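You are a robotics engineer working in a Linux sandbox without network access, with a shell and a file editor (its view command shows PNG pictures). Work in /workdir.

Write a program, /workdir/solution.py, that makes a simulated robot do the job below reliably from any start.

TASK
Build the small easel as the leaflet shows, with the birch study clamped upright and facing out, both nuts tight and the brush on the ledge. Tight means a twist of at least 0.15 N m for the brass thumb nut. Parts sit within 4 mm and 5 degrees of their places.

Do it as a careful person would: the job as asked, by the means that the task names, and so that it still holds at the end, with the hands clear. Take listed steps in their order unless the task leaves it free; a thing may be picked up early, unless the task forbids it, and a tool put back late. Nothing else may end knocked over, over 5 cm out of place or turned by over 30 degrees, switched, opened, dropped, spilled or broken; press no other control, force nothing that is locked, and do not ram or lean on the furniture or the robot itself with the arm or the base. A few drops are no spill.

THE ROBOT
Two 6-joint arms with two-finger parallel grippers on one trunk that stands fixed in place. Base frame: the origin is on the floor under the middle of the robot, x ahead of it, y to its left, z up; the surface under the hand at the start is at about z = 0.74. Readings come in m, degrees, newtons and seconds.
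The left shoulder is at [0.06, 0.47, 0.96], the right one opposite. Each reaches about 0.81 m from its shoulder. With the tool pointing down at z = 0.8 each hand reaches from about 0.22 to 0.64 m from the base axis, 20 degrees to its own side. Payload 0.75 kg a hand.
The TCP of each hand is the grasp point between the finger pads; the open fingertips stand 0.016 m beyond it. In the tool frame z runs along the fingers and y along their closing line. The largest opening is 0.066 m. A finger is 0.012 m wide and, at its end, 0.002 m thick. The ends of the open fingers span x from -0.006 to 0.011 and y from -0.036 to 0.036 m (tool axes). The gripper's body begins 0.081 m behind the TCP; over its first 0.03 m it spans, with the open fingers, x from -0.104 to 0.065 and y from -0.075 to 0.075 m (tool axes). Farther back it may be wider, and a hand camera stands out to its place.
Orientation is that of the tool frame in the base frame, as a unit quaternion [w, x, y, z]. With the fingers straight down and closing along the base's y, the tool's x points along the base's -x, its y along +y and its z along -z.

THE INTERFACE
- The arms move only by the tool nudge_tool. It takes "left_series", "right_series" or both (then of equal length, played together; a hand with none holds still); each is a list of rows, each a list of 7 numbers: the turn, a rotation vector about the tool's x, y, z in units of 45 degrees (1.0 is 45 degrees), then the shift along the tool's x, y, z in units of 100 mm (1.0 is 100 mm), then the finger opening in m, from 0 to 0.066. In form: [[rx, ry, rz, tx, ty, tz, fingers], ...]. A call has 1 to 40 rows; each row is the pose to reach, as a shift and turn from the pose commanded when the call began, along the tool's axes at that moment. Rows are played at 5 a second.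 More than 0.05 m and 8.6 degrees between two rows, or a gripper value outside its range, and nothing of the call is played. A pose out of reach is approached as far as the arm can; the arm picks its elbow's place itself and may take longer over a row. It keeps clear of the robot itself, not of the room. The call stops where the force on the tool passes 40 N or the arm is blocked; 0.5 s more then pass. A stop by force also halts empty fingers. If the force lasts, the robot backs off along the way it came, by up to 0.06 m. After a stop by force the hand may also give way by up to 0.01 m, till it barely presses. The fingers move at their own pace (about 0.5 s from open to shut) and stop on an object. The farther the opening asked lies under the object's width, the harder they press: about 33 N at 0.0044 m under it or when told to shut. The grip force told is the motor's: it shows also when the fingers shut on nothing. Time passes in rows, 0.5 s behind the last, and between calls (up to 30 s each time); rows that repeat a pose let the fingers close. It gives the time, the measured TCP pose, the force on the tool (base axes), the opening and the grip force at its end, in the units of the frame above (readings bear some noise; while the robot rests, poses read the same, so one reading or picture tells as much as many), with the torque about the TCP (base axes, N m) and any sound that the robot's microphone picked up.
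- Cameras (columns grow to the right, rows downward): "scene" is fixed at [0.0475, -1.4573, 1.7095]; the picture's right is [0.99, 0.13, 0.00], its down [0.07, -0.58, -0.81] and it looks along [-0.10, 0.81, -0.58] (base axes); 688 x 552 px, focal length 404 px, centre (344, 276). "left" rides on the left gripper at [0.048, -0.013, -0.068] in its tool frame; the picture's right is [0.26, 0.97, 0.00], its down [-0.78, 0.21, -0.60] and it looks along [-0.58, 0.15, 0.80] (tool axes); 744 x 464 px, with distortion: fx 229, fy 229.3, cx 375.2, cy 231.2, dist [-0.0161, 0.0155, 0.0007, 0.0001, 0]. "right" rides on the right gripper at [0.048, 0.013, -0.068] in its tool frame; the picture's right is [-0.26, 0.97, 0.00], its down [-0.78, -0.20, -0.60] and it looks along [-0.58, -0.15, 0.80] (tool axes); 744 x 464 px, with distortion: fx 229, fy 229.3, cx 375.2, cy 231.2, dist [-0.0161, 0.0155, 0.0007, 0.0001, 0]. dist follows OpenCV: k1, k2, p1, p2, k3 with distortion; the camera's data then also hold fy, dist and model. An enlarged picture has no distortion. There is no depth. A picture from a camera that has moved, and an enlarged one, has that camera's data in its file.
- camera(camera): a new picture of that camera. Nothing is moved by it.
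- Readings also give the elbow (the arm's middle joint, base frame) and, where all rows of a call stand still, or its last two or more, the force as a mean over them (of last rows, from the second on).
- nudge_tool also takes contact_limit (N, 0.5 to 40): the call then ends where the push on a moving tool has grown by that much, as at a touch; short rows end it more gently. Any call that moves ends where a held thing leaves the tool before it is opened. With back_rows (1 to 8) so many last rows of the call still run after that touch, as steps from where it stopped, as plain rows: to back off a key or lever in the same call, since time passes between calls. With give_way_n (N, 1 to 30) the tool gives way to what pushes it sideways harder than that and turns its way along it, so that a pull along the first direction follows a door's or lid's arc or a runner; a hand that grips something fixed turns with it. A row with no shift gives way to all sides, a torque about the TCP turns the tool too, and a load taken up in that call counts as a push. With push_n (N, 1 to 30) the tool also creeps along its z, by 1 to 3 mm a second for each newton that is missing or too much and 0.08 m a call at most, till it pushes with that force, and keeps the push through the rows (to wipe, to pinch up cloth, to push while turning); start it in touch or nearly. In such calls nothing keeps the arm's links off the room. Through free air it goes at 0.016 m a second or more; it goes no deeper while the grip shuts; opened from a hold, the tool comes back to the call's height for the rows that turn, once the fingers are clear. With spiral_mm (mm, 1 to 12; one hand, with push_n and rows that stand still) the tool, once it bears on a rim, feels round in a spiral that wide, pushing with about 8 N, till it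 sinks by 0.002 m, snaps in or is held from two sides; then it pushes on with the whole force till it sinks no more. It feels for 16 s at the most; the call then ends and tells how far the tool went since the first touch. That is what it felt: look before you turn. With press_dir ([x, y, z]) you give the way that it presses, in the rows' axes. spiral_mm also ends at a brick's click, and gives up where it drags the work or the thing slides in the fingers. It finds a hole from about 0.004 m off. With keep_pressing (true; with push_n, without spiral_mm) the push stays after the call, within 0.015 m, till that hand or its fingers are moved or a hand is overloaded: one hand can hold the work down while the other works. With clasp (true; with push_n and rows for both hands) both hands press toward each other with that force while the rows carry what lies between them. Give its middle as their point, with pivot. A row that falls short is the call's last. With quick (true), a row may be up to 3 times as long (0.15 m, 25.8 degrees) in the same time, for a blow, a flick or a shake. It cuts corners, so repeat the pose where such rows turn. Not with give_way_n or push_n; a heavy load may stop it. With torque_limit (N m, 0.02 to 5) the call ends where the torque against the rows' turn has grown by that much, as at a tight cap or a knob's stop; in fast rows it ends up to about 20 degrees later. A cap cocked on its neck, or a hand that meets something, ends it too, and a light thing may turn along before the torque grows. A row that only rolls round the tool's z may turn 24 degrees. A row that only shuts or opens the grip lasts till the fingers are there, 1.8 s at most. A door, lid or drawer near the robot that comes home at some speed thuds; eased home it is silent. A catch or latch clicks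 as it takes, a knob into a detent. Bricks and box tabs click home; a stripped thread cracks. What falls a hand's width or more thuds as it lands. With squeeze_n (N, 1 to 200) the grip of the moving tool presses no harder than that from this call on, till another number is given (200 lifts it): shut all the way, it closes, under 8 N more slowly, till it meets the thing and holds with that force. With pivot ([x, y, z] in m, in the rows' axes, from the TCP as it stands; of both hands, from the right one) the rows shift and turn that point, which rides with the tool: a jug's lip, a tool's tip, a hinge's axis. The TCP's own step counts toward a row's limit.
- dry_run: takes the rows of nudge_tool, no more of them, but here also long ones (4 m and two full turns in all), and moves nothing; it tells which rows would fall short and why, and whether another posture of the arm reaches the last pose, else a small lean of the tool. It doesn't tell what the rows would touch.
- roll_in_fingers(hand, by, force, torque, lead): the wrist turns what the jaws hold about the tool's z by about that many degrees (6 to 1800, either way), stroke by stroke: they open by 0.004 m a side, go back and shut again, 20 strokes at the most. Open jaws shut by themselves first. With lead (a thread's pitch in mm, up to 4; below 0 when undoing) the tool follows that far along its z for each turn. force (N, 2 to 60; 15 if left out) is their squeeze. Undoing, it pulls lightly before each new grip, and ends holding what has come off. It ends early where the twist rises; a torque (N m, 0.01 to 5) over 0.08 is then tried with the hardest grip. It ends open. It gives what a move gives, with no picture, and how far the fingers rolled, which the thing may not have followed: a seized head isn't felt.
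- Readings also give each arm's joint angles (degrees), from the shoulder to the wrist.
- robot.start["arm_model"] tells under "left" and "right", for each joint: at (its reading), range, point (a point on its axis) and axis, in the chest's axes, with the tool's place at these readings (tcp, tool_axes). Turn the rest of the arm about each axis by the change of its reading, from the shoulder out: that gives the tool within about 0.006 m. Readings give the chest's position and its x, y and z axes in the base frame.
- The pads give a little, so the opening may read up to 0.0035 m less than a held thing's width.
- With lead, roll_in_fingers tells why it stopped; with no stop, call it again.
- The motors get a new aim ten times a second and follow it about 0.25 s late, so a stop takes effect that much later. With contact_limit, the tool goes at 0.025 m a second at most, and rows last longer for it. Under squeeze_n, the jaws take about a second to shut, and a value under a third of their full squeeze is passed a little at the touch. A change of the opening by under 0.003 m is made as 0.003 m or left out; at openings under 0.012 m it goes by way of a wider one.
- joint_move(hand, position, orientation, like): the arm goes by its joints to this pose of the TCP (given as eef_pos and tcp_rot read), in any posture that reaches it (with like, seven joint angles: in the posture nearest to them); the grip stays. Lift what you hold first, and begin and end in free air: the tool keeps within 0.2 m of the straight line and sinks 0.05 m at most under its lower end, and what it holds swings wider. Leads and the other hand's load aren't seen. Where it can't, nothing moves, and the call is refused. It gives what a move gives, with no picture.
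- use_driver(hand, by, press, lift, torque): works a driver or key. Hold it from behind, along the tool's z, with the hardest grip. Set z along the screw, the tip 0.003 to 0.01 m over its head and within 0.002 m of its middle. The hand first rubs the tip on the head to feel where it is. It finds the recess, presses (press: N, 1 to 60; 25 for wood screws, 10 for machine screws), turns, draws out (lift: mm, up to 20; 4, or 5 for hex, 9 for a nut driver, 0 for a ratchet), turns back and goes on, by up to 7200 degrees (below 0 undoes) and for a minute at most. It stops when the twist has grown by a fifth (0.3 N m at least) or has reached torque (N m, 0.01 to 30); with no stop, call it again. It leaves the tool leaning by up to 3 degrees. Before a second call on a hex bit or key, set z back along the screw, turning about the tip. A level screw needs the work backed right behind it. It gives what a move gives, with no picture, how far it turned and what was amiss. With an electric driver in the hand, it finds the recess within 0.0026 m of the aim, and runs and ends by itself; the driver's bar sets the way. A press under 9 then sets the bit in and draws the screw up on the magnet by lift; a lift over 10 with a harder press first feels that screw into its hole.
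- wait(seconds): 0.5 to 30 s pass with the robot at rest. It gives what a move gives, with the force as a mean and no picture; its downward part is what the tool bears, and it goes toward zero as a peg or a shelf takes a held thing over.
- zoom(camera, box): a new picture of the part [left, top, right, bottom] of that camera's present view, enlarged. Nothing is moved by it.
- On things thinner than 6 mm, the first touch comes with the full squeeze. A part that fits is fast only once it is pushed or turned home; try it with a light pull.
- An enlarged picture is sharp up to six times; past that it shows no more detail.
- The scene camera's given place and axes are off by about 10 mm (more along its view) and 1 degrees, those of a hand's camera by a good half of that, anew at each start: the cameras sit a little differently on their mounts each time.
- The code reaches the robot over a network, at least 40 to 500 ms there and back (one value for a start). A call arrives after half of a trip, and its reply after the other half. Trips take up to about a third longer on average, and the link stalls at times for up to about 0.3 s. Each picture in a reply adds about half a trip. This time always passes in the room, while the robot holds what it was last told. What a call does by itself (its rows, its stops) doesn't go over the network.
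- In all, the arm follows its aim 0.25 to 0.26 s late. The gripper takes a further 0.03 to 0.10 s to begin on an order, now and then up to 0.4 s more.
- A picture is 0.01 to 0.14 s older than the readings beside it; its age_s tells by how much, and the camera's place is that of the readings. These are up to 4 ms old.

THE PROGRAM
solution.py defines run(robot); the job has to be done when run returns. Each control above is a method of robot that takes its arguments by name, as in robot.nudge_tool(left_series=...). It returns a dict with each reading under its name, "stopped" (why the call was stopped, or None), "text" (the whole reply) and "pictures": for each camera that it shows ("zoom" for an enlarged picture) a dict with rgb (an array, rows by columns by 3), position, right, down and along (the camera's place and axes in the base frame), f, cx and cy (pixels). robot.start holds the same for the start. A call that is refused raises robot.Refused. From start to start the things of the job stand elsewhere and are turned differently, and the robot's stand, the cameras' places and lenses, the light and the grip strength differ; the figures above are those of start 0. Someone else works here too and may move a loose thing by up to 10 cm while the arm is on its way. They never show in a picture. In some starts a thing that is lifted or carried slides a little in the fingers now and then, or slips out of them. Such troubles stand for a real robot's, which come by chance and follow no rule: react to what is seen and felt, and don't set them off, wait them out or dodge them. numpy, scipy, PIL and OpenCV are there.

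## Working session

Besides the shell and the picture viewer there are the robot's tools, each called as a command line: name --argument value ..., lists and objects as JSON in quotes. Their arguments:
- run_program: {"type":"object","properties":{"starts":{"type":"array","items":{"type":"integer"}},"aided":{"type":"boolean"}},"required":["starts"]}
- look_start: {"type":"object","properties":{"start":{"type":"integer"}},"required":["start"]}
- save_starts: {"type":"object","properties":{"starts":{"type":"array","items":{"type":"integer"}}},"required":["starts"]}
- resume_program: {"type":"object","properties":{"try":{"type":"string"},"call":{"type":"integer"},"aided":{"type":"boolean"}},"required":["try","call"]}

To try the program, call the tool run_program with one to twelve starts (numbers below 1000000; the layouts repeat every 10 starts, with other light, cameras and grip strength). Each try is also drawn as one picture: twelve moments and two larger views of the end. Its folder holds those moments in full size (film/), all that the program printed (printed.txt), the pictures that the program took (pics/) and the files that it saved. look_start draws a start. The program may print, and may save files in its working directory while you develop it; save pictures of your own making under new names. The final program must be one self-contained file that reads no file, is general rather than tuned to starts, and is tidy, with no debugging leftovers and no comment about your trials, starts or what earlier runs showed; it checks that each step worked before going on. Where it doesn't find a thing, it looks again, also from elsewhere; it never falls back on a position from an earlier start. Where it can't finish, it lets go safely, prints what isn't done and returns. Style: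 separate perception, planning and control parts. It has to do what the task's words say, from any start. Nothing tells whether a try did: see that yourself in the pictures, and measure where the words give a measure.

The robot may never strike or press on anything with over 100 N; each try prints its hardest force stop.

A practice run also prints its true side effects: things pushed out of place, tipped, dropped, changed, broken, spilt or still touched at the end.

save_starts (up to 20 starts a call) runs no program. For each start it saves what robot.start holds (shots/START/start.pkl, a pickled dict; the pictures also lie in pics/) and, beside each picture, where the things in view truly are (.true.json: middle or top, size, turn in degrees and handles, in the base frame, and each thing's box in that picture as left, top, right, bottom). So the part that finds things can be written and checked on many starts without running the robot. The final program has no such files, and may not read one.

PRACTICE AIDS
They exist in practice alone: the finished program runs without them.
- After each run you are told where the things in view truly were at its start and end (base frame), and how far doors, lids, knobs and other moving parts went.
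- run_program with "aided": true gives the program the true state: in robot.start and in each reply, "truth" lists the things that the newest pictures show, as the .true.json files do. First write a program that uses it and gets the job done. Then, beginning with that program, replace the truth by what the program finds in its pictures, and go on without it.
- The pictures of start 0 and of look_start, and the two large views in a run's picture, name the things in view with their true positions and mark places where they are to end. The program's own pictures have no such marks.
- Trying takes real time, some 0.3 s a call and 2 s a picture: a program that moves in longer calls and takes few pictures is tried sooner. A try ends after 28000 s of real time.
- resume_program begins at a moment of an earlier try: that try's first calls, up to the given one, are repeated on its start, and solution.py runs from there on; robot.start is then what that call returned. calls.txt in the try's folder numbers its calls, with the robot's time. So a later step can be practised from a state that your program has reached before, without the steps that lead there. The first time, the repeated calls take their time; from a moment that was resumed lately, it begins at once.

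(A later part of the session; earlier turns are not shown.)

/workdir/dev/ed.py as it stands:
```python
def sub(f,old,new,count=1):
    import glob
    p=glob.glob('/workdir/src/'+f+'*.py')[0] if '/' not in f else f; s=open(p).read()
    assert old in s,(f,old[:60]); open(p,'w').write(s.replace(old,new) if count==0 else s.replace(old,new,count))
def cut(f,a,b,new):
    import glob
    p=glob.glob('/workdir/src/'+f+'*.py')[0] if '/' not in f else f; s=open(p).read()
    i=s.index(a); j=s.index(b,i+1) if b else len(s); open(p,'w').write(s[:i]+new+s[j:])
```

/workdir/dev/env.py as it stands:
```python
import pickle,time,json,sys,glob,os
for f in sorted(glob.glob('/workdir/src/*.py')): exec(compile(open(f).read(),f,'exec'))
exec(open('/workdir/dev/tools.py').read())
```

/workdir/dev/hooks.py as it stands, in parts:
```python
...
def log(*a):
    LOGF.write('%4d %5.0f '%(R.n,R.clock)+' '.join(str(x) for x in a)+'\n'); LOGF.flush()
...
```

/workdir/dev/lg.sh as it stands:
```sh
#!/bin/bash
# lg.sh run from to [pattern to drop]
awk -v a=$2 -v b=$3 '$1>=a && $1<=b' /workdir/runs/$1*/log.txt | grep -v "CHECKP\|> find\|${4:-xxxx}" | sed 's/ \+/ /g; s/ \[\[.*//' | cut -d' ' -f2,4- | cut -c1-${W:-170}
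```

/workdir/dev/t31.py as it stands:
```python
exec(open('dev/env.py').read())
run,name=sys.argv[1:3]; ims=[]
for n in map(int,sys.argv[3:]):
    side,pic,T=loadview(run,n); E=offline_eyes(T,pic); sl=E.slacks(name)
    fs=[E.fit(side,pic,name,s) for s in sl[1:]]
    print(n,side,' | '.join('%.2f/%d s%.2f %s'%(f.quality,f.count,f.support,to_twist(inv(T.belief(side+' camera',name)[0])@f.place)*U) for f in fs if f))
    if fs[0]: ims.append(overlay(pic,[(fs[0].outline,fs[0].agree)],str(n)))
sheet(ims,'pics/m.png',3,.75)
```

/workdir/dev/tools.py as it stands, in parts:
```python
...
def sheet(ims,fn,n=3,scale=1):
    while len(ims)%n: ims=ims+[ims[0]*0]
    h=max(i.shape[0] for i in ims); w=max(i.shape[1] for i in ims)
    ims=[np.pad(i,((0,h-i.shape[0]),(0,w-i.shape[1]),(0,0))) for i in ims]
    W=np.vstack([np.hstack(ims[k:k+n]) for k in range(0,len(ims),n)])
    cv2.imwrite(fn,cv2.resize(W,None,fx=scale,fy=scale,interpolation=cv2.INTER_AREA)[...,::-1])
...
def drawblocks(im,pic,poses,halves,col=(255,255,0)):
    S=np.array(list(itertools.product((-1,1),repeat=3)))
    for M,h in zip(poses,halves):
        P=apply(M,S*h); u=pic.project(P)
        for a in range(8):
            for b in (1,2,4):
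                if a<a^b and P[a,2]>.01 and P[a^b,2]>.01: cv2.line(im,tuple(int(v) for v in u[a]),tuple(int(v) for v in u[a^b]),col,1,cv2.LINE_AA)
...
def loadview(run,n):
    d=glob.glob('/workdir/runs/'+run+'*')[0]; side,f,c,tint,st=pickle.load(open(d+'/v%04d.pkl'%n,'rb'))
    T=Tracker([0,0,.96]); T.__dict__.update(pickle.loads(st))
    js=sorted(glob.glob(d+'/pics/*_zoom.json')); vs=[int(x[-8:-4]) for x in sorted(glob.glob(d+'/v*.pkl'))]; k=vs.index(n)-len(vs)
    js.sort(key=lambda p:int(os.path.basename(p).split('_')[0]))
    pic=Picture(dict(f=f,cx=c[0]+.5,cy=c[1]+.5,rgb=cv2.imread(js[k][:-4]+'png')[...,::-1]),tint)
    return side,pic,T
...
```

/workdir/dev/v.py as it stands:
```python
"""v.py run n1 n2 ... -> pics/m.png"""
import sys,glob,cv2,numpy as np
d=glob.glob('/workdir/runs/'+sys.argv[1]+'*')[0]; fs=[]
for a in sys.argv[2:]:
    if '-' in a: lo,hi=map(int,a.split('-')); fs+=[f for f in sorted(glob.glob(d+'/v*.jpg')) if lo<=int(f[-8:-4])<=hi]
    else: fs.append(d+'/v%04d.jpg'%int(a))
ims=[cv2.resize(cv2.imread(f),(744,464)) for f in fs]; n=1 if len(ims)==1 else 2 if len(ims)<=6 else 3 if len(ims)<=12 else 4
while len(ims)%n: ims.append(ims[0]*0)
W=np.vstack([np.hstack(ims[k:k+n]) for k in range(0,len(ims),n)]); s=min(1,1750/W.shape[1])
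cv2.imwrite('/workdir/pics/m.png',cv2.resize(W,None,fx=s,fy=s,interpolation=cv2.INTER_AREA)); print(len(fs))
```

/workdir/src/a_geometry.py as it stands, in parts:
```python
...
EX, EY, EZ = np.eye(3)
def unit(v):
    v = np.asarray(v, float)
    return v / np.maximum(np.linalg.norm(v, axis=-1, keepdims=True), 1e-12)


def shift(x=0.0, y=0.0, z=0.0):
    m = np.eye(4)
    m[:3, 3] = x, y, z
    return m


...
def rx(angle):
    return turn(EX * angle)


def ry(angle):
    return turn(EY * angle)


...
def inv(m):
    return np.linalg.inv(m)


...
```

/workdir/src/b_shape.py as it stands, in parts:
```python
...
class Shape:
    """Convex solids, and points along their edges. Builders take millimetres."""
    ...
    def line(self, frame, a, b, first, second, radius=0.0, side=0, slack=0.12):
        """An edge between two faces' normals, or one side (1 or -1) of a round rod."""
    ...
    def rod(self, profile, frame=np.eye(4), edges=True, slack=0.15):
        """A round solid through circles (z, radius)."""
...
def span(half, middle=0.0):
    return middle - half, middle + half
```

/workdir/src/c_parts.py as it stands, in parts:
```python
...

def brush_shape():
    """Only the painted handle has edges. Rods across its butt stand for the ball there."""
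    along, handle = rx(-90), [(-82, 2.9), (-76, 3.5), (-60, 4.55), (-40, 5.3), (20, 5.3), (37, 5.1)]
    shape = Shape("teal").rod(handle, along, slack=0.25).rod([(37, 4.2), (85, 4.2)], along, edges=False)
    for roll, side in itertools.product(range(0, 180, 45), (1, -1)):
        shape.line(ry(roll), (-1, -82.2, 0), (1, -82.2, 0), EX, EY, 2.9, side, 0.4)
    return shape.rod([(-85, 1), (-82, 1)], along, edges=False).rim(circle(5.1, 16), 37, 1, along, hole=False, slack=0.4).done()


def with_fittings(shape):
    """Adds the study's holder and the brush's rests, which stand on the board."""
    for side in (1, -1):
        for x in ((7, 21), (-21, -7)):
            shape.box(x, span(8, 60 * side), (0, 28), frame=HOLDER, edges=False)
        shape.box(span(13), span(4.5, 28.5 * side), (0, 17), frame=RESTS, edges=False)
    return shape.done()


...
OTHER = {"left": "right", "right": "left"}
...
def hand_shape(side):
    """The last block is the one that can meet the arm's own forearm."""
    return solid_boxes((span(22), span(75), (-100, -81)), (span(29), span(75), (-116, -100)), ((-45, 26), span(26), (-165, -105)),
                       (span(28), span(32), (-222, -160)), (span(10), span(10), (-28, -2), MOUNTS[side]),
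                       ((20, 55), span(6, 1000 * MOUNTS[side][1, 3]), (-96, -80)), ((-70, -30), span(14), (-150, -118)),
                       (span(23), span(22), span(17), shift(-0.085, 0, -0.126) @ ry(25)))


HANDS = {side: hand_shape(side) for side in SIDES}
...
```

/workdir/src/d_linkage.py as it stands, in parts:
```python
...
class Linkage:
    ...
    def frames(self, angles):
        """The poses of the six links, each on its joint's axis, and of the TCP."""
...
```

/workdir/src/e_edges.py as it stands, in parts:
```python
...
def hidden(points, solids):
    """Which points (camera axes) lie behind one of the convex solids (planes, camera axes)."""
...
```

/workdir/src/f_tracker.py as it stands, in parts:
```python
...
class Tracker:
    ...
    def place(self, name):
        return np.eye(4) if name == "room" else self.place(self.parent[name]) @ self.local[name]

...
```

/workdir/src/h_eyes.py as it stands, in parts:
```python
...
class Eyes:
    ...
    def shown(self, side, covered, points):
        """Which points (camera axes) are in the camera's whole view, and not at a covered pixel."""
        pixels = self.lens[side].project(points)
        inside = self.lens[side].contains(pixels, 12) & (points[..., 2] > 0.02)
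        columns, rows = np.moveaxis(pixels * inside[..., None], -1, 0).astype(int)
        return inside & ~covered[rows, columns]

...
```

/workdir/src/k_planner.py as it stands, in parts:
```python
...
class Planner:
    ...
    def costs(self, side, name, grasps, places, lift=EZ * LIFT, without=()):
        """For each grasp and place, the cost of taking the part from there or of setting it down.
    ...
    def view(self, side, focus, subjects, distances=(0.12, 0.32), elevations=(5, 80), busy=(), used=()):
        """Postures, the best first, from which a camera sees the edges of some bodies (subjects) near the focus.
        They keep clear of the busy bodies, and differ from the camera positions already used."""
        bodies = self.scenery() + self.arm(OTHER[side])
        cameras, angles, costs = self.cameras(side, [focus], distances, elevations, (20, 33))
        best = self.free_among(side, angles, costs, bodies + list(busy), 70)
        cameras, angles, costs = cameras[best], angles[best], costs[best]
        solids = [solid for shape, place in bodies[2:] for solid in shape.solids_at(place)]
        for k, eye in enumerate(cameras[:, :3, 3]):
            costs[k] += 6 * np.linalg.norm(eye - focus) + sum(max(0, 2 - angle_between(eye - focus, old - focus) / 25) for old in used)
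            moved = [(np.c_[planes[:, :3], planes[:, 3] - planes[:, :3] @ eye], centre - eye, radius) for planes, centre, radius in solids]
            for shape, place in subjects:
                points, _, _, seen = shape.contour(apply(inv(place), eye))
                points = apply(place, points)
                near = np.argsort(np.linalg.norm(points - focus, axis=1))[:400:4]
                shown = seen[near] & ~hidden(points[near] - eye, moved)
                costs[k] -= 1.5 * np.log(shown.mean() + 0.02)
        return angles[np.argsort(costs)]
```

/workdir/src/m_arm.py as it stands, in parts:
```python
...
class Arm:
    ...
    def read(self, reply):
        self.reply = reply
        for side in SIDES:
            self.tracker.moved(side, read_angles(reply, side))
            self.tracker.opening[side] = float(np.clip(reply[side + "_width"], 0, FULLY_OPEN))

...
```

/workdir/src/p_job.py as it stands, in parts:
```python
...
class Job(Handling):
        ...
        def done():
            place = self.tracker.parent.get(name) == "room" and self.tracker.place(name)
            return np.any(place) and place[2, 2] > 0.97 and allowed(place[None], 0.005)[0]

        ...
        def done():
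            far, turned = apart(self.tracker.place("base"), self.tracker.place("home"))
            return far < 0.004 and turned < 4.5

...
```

```bash
cd /workdir; W=190 dev/lg.sh 029 952 999 | head -90; ls runs/029_start4/film
```

```text
952 STEP 15
952 PLAN brush [right,pinch[ 0. 0. -1.5] z[ 0. -0. -1.] y[-1. -0. 0.],seat 0.5] [ 58. 47. 65. -30. 56. -17.]
952 > reach_for right brush pinch[ 0. 0. -1.5] z[ 0. -0. -1.] y[-1. -0. 0.]
953 grip right 18.6 -> 18.7 0.1
954 move right 113mm err [ 1.1 -0.5 -0.3] 0.2deg F [-3.5 -4.7 -0.1] w 18.7
954 grip right 18.6 -> 18.7 0.1
955 see 955 right BAD-base 0.52/77 brush 0.96/120
956 move right 7mm err [-0.5 1.2 1.1] 0.4deg F [-2.2 -5.2 -0.1] w 18.7
957 move right 31mm err [0.1 0.8 1.5] 0.1deg F [0.1 0.1 2.2] w 18.7
958 see 958 right BAD-base 0.34/64 brush 0.97/104
959 move right 21mm err [0. 0.8 1. ] 0.1deg F [-0.8 -0.6 1.4] w 18.7
960 grip right 0.0 -> 9.7 32.9
961 move right 55mm err [0.6 1.3 0.7] 0.1deg F [ 0.6 0. -2.5] w 9.7
962 see 962 right base 0.61/90 brush 0.87/85
962 PLAN brush [right,pinch[-0. 0.9 -1.5] z[ 0. 0. -1.] y[-1. -0. -0.],seat 0.4] [ 57. 46. 67. -30. 53. -18.]
963 move right 106mm err [0.1 0.2 0.2] 0.4deg F [ 2.6 4.2 -1.9] w 9.7
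963 > watch left [ 0.4 -0. 0.8] [brush,ledge]
964 move left 72mm err [ 0.3 -0.5 0.1] 0.2deg F [ 1.1 -1.1 0.5] w 65.9
965 see 965 right ledge 0.75/302 brush 0.93/79
966 see 966 left base 0.93/178 ledge 0.77/308 BAD-brush 0.42/28
966 * brush offs [ 0.3 0.3 49.1 0. 0.3 50.9] turn [-0.7 0.3 0.4] doubt 2.30 pinch [ 0. 0.7 -1.4] z [ 0. 2.4 -57.2]
966 > line_up 0.0290
967 move right 23mm err [ 0.4 -0.2 -1.1] 0.5deg F [-0.8 -0.6 1.5] w 9.7
968 see 968 right ledge 0.71/246 brush 0.94/78
969 see 969 left base 0.93/109 ledge 0.78/333 BAD-brush 0.42/39/s0.17
969 * brush offs [ 0.5 -0.4 27.8 0.1 -0.4 28.6] turn [-0.3 0.2 0.1] doubt 2.17 pinch [-0. 0.9 -1.5] z [ 0. 2.4 -57.3]
969 > watch left [ 0.4 -0. 0.8] [brush,ledge]
970 move left 98mm err [1.4 0.1 0.6] 0.2deg F [ 2.5 -0.7 -3.5] w 65.9
971 move right 2mm err [ 0.2 -0.6 -2.6] 0.4deg F [ 1.3 2.7 -2.5] w 9.7
972 move right 3mm err [-0.2 -0.1 -1. ] 0.3deg F [ 2.5 2.8 -2.2] w 9.7
973 see 973 right ledge 0.66/245 brush 0.94/78
974 see 974 left base 0.75/274 ledge 0.69/451 BAD-brush 0.33/27/s0.21
974 * brush offs [-0.2 -0.3 27.8 -0.1 -0.3 28.5] turn [-0.2 0.2 0.2] doubt 2.15 pinch [-0.1 0.8 -1.4] z [ 0. 2.3 -57.3]
974 > watch left [ 0.4 -0. 0.8] [brush,ledge]
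975 move left 92mm err [-1.1 -0.6 -0.4] 0.3deg F [ 0. 0.2 -3.1] w 65.9
976 see 976 right ledge 0.70/249 brush 0.94/78
977 see 977 left base 0.79/176 ledge 0.74/418 brush 0.77/66/s0.22
977 * brush offs [-3.8 -3.8 32.6 3. -3.5 26.6] turn [3.7 0.2 0.6] doubt 0.55 pinch [ 0. 4.2 -2.3] z [ 0. -1.5 -57.3]
978 move right 5mm err [0.5 1.9 2.4] 0.4deg F [-3.7 -6.3 1. ] w 9.7
979 move right 3mm err [0.5 0. 2.3] 0.2deg F [ 4.2 7.1 -1.1] w 9.7
980 see 980 right ledge 0.73/287 brush 0.81/79
981 see 981 left base 0.79/166 ledge 0.71/411 brush 0.81/74
981 * brush offs [ 1.2 -0.1 31.5 1.2 -0.1 30.6] turn [ 0.3 -0. -0.2] doubt 0.49 pinch [-0. 4.3 -2.3] z [ 0.1 -1.7 -57.3]
981 > lower 0.0130
982 move right 19mm contact err [0.9 0.8 1.6] 0.1deg F [-4.6 -6. 1.7] w 9.7
983 see 983 right ledge 0.79/160/s0.25 brush 0.81/79/s0.25
984 see 984 left base 0.82/131 ledge 0.69/367/s0.02 BAD-brush 0.36/61/s0.02
984 * brush offs [ 1.4 0.8 14.4 1.2 0.8 15.3] turn [-0.3 -0.1 0.2] doubt 1.50 pinch [ 0. 4.3 -2.5] z [ 0.1 -1.3 -57.3]
984 > let_go right
986 grip right 17.7 -> 17.6 0.0
987 move right 50mm contact err [0.1 0.4 0.9] 0.4deg F [ 3.6 7.3 -1.2] w 17.6
988 see 988 left base 0.71/127 BAD-brush 0.43/127/s0.20
989 see 989 right brush 0.57/122
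989 = study [1.2 0.1 1.1] [-0. 1.5 0. ]
989 = mast [0.2 0.4 0.5] [0.1 1.4 0. ]
989 = upright 1 [ 2.1 -3.2 0.9] [-1.3 0.2 -0.6]
989 = upright 2 [-1.4 0.8 0.8] [ 0.3 2. -0.1]
989 = rail [5.7 0.2 0.7] [0.8 1.6 0.3]
989 = clamp [ 4.1 0.1 -0.8] [0.2 4.6 0.2]
989 = brush [ 1.5 -0.1 -3.2] [ 0.5 -0. -0.6]
989 = nut 1 [-3.6 -1.7 1.1] [ 0.4 -1.4 -3. ]
989 = ledge [ 0.6 -0.4 0.8] [ 0.1 -0.2 0.2]
989 = nut 2 [-4.6 1. 1.4] [-1.3 -1.4 1.3]
989 STEP 16
989 > park left
990 move left 371mm err [-0.2 1. -1. ] 0.5deg F [ 1.5 -1.3 -0.2] w 65.9
990 > park right
991 move right 476mm err [ 0.4 0.1 -0.3] 0.3deg F [2.6 0.9 1.7] w 17.6
991 > park left
992 move left 1mm err [-0.3 -0.6 -0.3] 0.4deg F [2.3 1.3 0.6] w 65.9
992 = study [1.2 0.1 1.1] [-0. 1.5 0. ]
992 = mast [0.2 0.4 0.5] [0.1 1.4 0. ]
992 = upright 1 [ 2.1 -3.2 0.9] [-1.3 0.2 -0.6]
992 = upright 2 [-1.4 0.8 0.8] [ 0.3 2. -0.1]
992 = rail [5.7 0.2 0.7] [0.8 1.6 0.3]
992 = clamp [ 4.1 0.1 -0.8] [0.2 4.6 0.2]
992 = brush [ 1.5 -0.1 -3.2] [ 0.5 -0. -0.6]
992 = nut 1 [-3.6 -1.7 1.1] [ 0.4 -1.4 -3. ]
992 = ledge [ 0.6 -0.4 0.8] [ 0.1 -0.2 0.2]
992 = nut 2 [-4.6 1. 1.4] [-1.3 -1.4 1.3]
992 END base room [503.7 -14.4 773.8] -0.4
992 END board room [485.8 -13.4 759.5] 0.5
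992 END study base [481. -13.8 871.4] -0.4
992 END mast base [499.3 -13.9 886.6] -0.2
992 END upright 1 base [497.3 55.3 877.5] 6.9
992 END upright 2 base [496.4 -84. 877.7] -1.4
992 END rail base [518.1 -13.9 971.9] -0.2
992 END clamp base [509.6 -14. 934. ] -0.3
992 END brush base [454.7 -14. 815.7] -1.1
992 END nut 1 base [519.9 55.6 987.2] 145.9
00_661s.png
01_737s.png
02_777s.png
03_865s.png
04_963s.png
05_1078s.png
06_1138s.png
07_1267s.png
08_1414s.png
09_1568s.png
10_1652s.png
11_1769s.png
```

View /workdir/runs/029_start4/film.png

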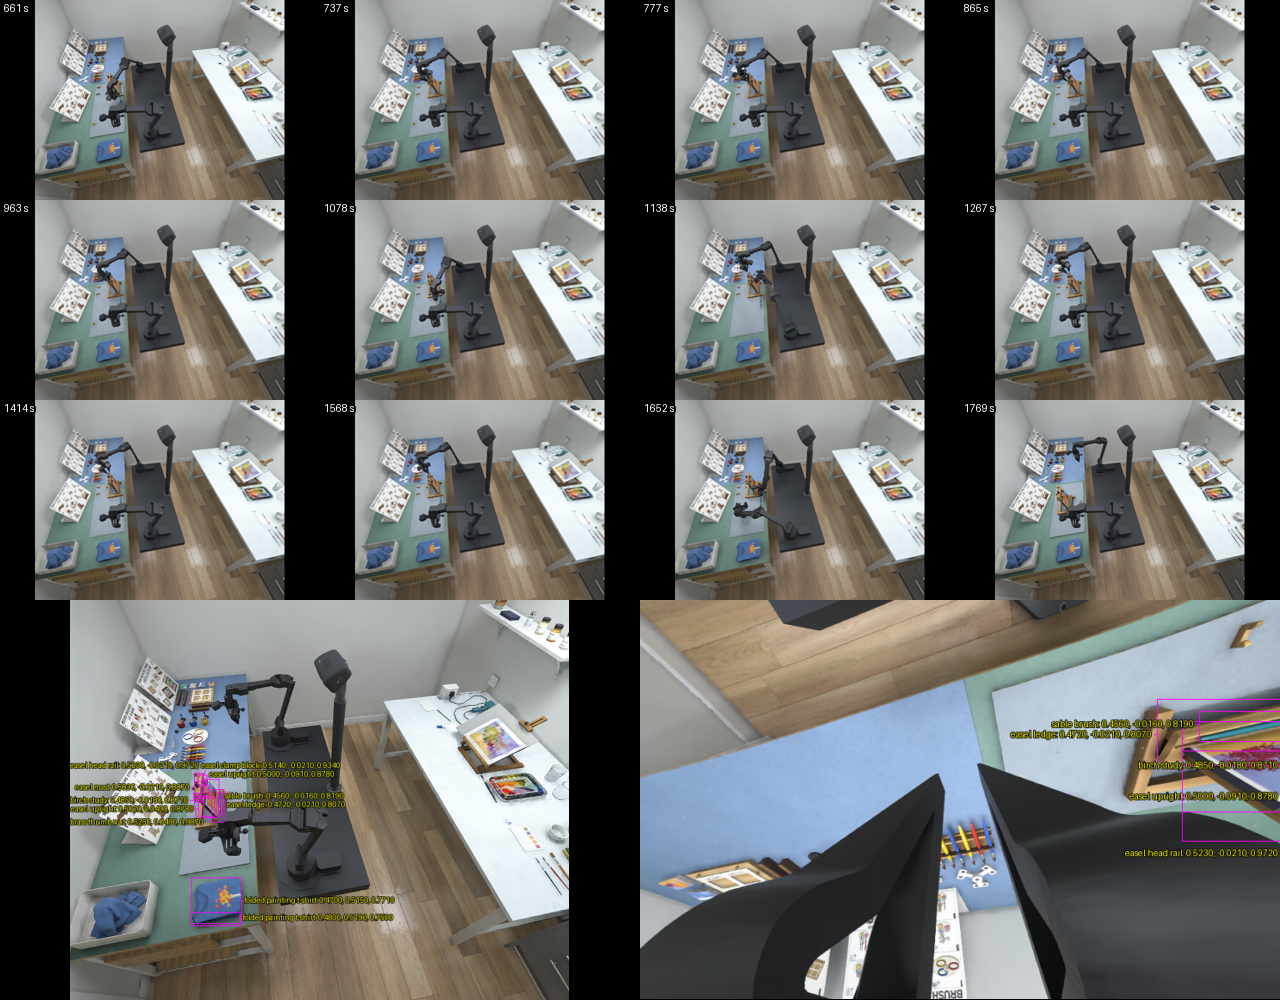

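```bash
cd /workdir && python dev/v.py 029 966 969 974 977 980 981 984 988 989; grep -h "truly, at the end" runs/028*/*.txt runs/020*/*.txt | head -3 | cut -c1-900; grep "= study" runs/020*/log.txt runs/028*/log.txt
```

```text
9
```

View /workdir/pics/m.png

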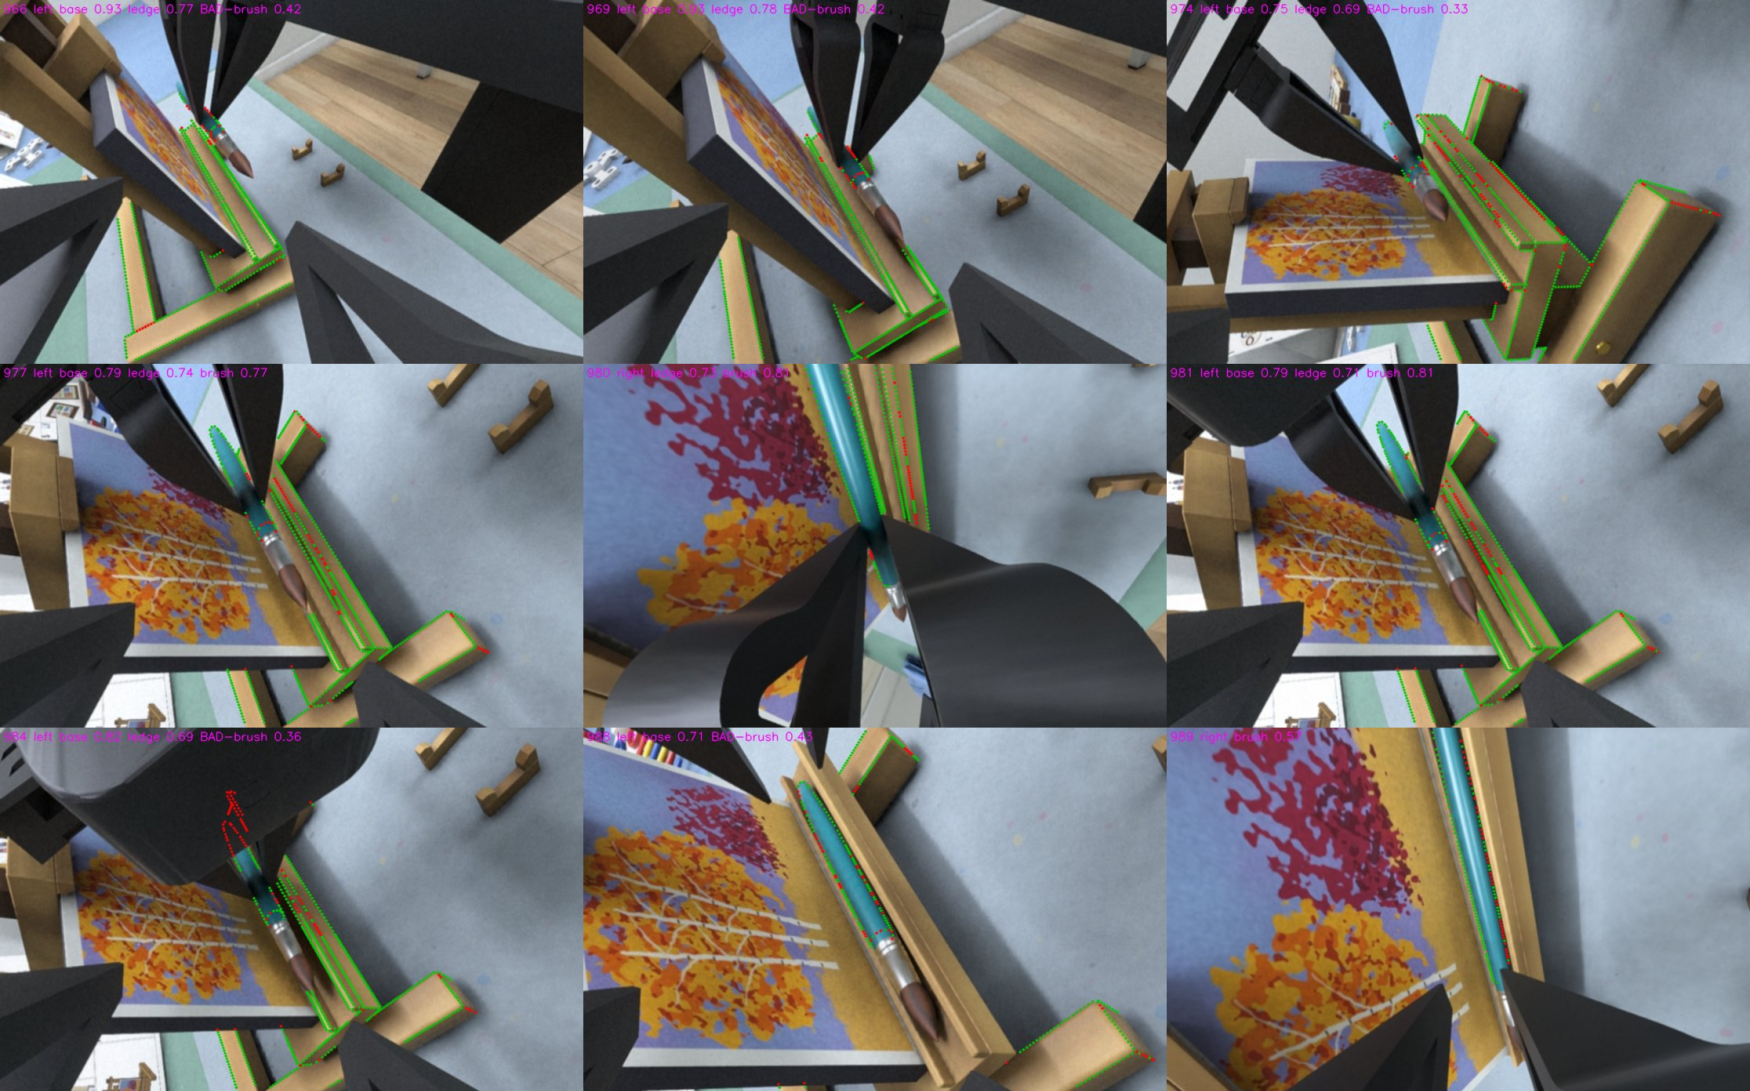

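```bash
cd /workdir && python - <<'E'
exec(open('dev/ed.py').read())
cut('c_','def brush_shape():','def with_fittings','''def brush_shape():
    """Only the painted handle has edges: its sides, the ball at its butt, and the ring where the paint ends."""
    along, handle = rx(-90), [(-82, 2.9), (-76, 3.5), (-60, 4.55), (-40, 5.3), (20, 5.3), (37, 5.1)]
    shape = Shape("teal").rod(handle, along, slack=0.25).rod([(38, 4.6), (85, 4.6)], along, edges=False)
    for roll, side in itertools.product(range(0, 180, 30), (1, -1)):
        shape.line(ry(roll), (-1, -82.2, 0), (1, -82.2, 0), EX, EY, 2.9, side, 0.4)
    for roll in range(0, 360, 20):
        shape.line(ry(roll), (-1, 37, 5.1), (1, 37, 5.1), EZ, unit(0.1 * EY - EZ), slack=0.5)
    return shape.rod([(-85, 1), (-82, 1)], along, edges=False).done()


''')
sub('k_','''                shown = seen[near] & ~hidden(points[near] - eye, moved)
                costs[k] -= 1.5 * np.log(shown.mean() + 0.02)''','''                lengths = np.linalg.norm(np.cross(unit(points[near] - eye), shape.direction[near] @ place[:3, :3].T), axis=1)
                costs[k] -= 1.5 * np.log((lengths * (seen[near] & ~hidden(points[near] - eye, moved))).mean() + 0.02)''')
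E
sed -i 's/sheet(ims,.pics\/m.png.,3,.75)/sheet(ims,"pics\/m.png",3 if len(ims)>4 else 2,.75 if len(ims)>4 else 1.1)/' dev/t31.py; python dev/t31.py 029 brush 955 962 966 969 977 981 984 988 989
```

```text
955 right 0.96/120 s0.76 [ 1.49  6.68  0.52  0.18 -0.08 -0.04] | 0.62/93 s0.07 [  1.6  -25.65  -1.09   2.66   0.04   0.21]
962 right 0.89/86 s0.66 [ 0.05 -0.95 -0.04 -1.94  0.03 -0.56] | 0.88/85 s0.64 [-0.01 -1.4   0.29 -1.89  0.06 -0.56]
966 left 0.53/27 s0.36 [ 0.05  0.13 -0.5   1.5   0.02  0.28] | 0.50/28 s0.28 [ 0.15  0.31 -0.39  1.45  0.1   0.29]
969 left 0.41/45 s0.24 [ 0.05 -0.28 -0.48  1.53  0.02  0.23] | 0.43/44 s0.26 [ 0.12 -0.14 -0.38  1.5   0.05  0.21]
977 left 0.70/72 s0.39 [ 0.07  0.25 -0.53  1.97  0.    0.19] | 0.70/73 s0.39 [ 0.08  0.97 -0.02  2.09 -0.01  0.2 ]
981 left 0.73/78 s0.16 [ 0.09 -0.33 -0.29  0.45  0.06 -0.26] | 0.71/73 s0.12 [ 0.09 -2.74 -0.01  1.46  0.1  -0.27]
984 left 0.25/69 s0.01 [ 0.08 -0.22  0.16  0.2   0.02 -0.15] | 0.30/68 s0.01 [ 0.05  4.53 -0.41 -1.24  0.01 -0.17]
988 left 0.57/93 s0.47 [ 1.42  0.49 -1.9  -0.5  -0.03 -0.87]
989 right 0.68/100 s0.50 [ 1.14  3.55  0.08  1.05  0.   -0.3 ]
```

View /workdir/pics/m.png

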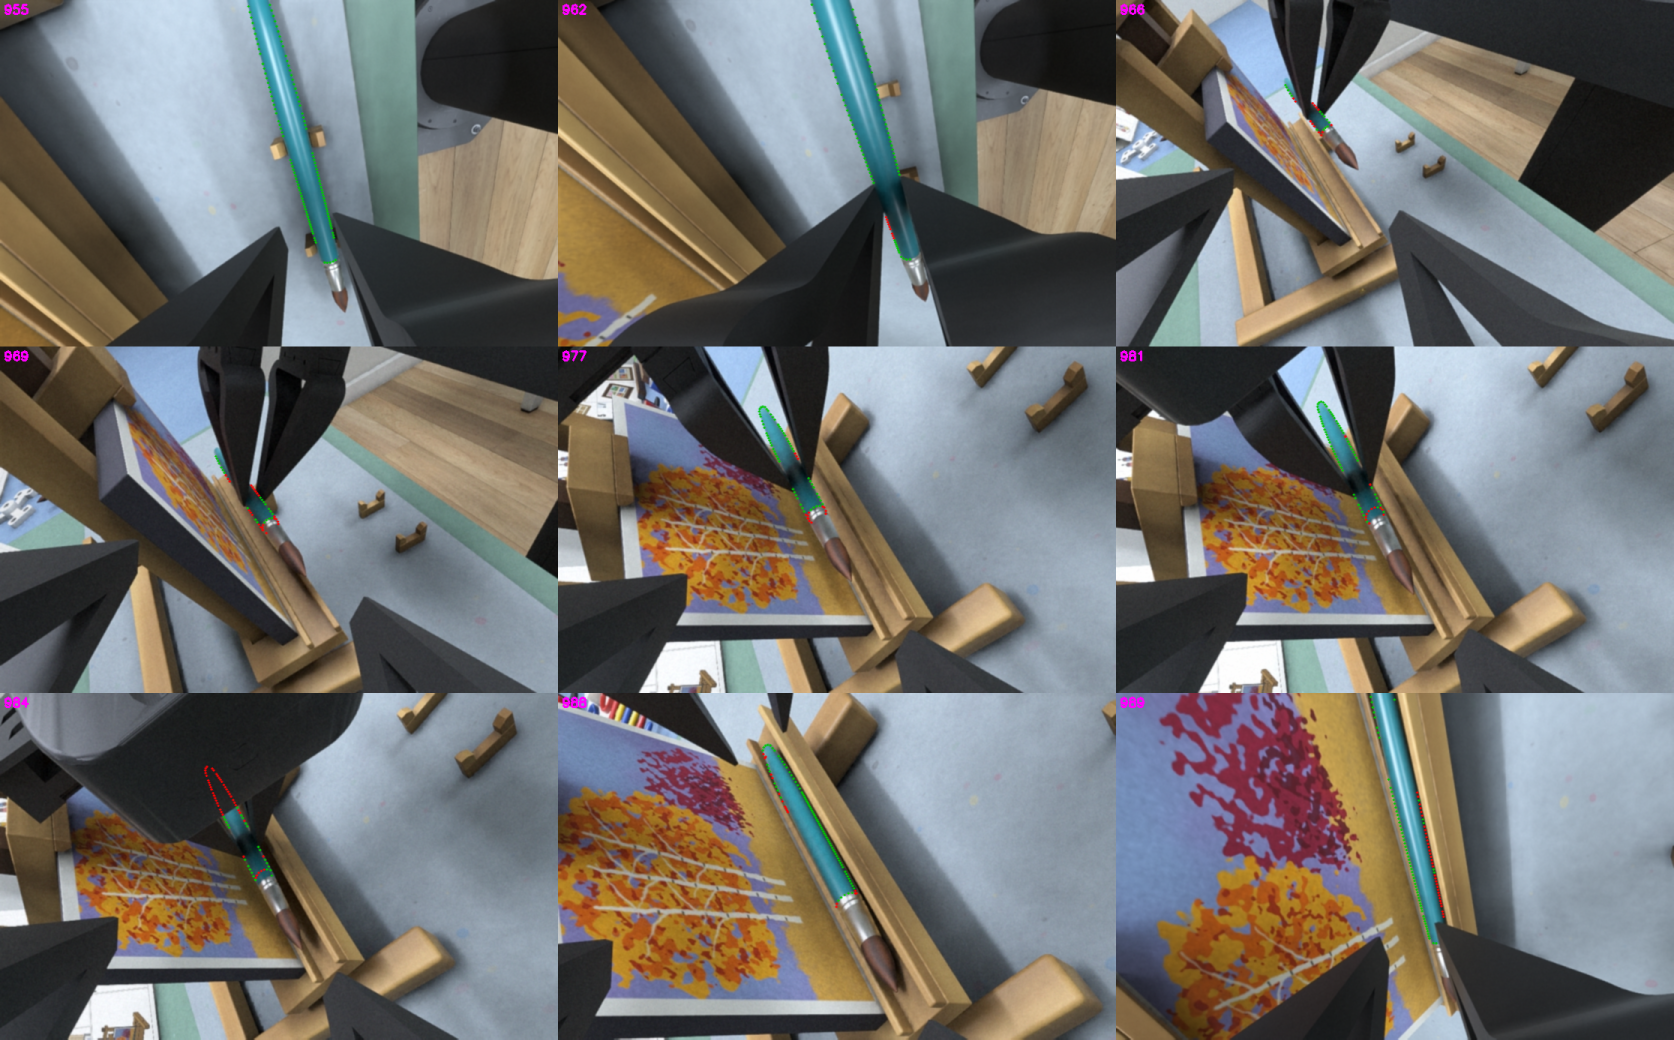

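```bash
cd /workdir && cat > dev/t38.py <<'E'
exec(open('dev/env.py').read())
run=sys.argv[1]; ims=[]
for n in map(int,sys.argv[2:]):
    side,pic,T=loadview(run,n); o=OTHER[side]; im=np.clip(pic.rgb,0,255).astype(np.uint8)
    M=inv(T.place(side+' camera'))@T.place(o); print(n,'eye in other tool',inv(M)[:3,3]*1e3)
    for k,c in zip(range(8),[(255,255,0),(255,0,0),(0,255,0),(0,0,255),(255,0,255),(0,255,255),(255,128,0),(255,255,255)]): drawblocks(im,pic,M@HANDS[o].frames[k:k+1],HANDS[o].halves[k:k+1],c)
    ims.append(im)
sheet(ims,'pics/m.png',2,1)
E
python dev/t38.py 029 974 977 981 984
```

```text
974 eye in other tool [-280.89   18.86  -72.74]
977 eye in other tool [-169.43   -4.14 -104.98]
981 eye in other tool [-157.79   -1.31 -115.29]
984 eye in other tool [-155.8    -7.91 -133.26]
```

View /workdir/pics/m.png

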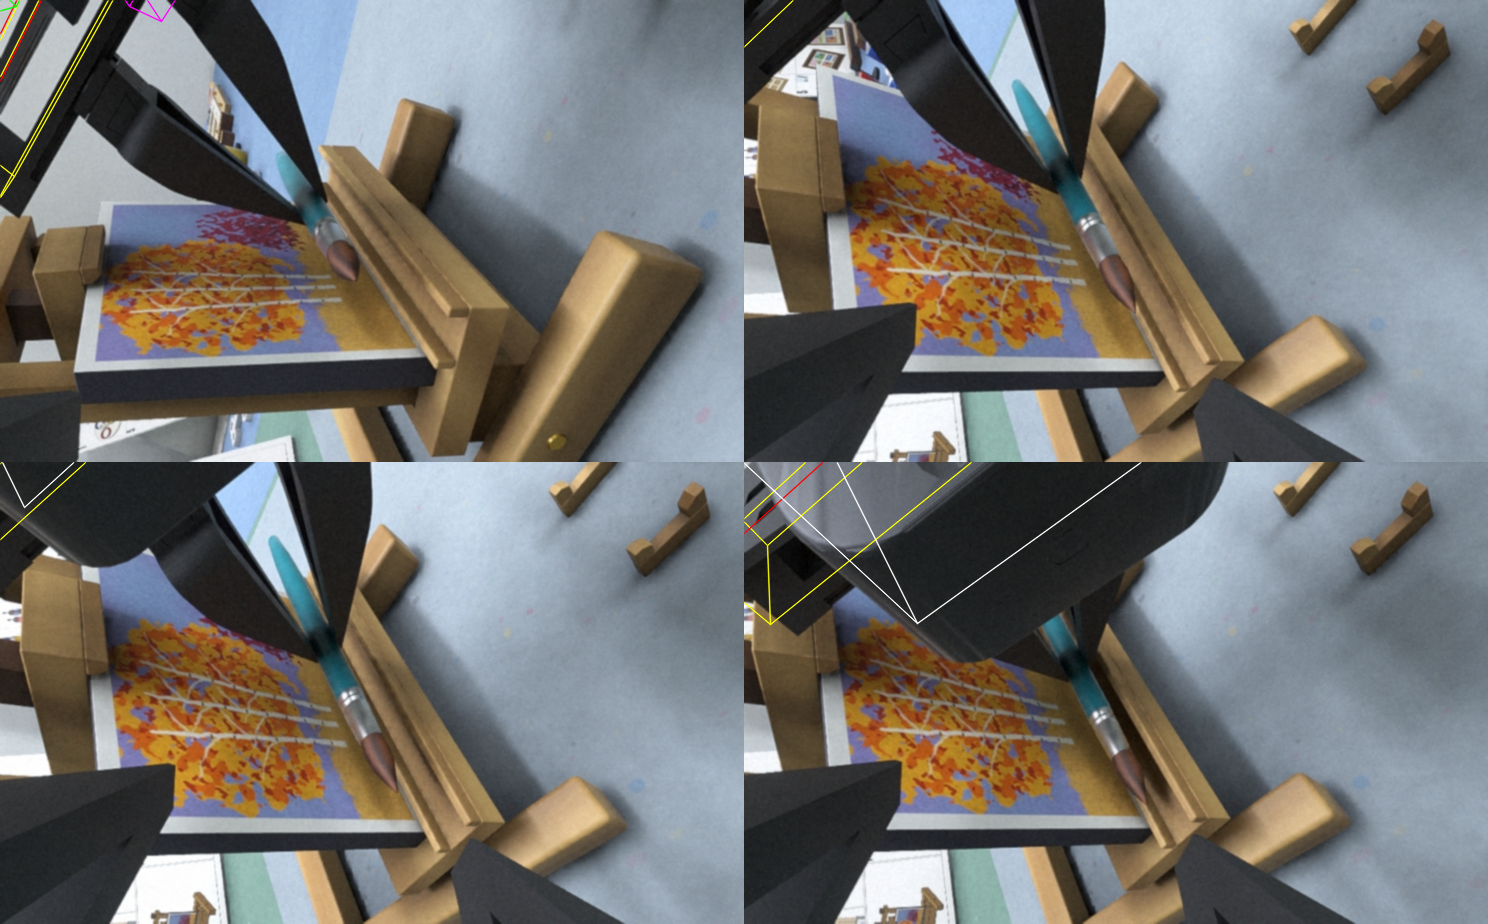

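```bash
cd /workdir && python - <<'E'
exec(open('dev/ed.py').read())
sub('c_','(span(23), span(22), span(17), shift(-0.085, 0, -0.126) @ ry(25))','((-27, 23), span(23), (-17, 20), shift(-0.085, 0, -0.126) @ ry(25))')
sub('c_','rod([(38, 4.6), (85, 4.6)], along, edges=False)','rod([(37.7, 5.3), (60, 5.3), (85, 4.5)], along, edges=False)')
E
python dev/t38.py 029 981 984; cp pics/m.png pics/m2.png; python dev/t31.py 029 brush 955 962 966 969 977 988 989; python - <<'E'
import cv2,numpy as np
a=cv2.imread('/workdir/pics/m2.png'); b=cv2.imread('/workdir/pics/m.png')[348:]
cv2.imwrite('/workdir/pics/m.png',np.vstack([np.pad(a,((0,0),(0,b.shape[1]-a.shape[1]),(0,0))),b]))
E
```

```text
981 eye in other tool [-157.79   -1.31 -115.29]
984 eye in other tool [-155.8    -7.91 -133.26]
955 right 0.96/120 s0.76 [ 1.49  6.68  0.52  0.18 -0.08 -0.04] | 0.62/93 s0.07 [  1.6  -25.65  -1.09   2.66   0.04   0.21]
962 right 0.89/86 s0.66 [ 0.05 -0.95 -0.04 -1.94  0.03 -0.56] | 0.88/85 s0.64 [-0.01 -1.4   0.29 -1.89  0.06 -0.56]
966 left 0.53/27 s0.36 [ 0.05  0.13 -0.5   1.5   0.02  0.28] | 0.50/28 s0.28 [ 0.15  0.31 -0.39  1.45  0.1   0.29]
969 left 0.44/43 s0.26 [ 0.05 -0.28 -0.48  1.53  0.02  0.23] | 0.44/42 s0.28 [ 0.14 -0.13 -0.36  1.5   0.05  0.18]
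977 left 0.73/70 s0.42 [ 0.07  0.25 -0.53  1.97  0.    0.19] | 0.71/71 s0.38 [0.1  0.82 0.02 2.17 0.1  0.18]
988 left 0.55/93 s0.46 [ 1.42  0.43 -1.95 -0.54 -0.03 -0.87]
989 right 0.68/100 s0.50 [ 1.14  3.55  0.08  1.05  0.   -0.3 ]
```

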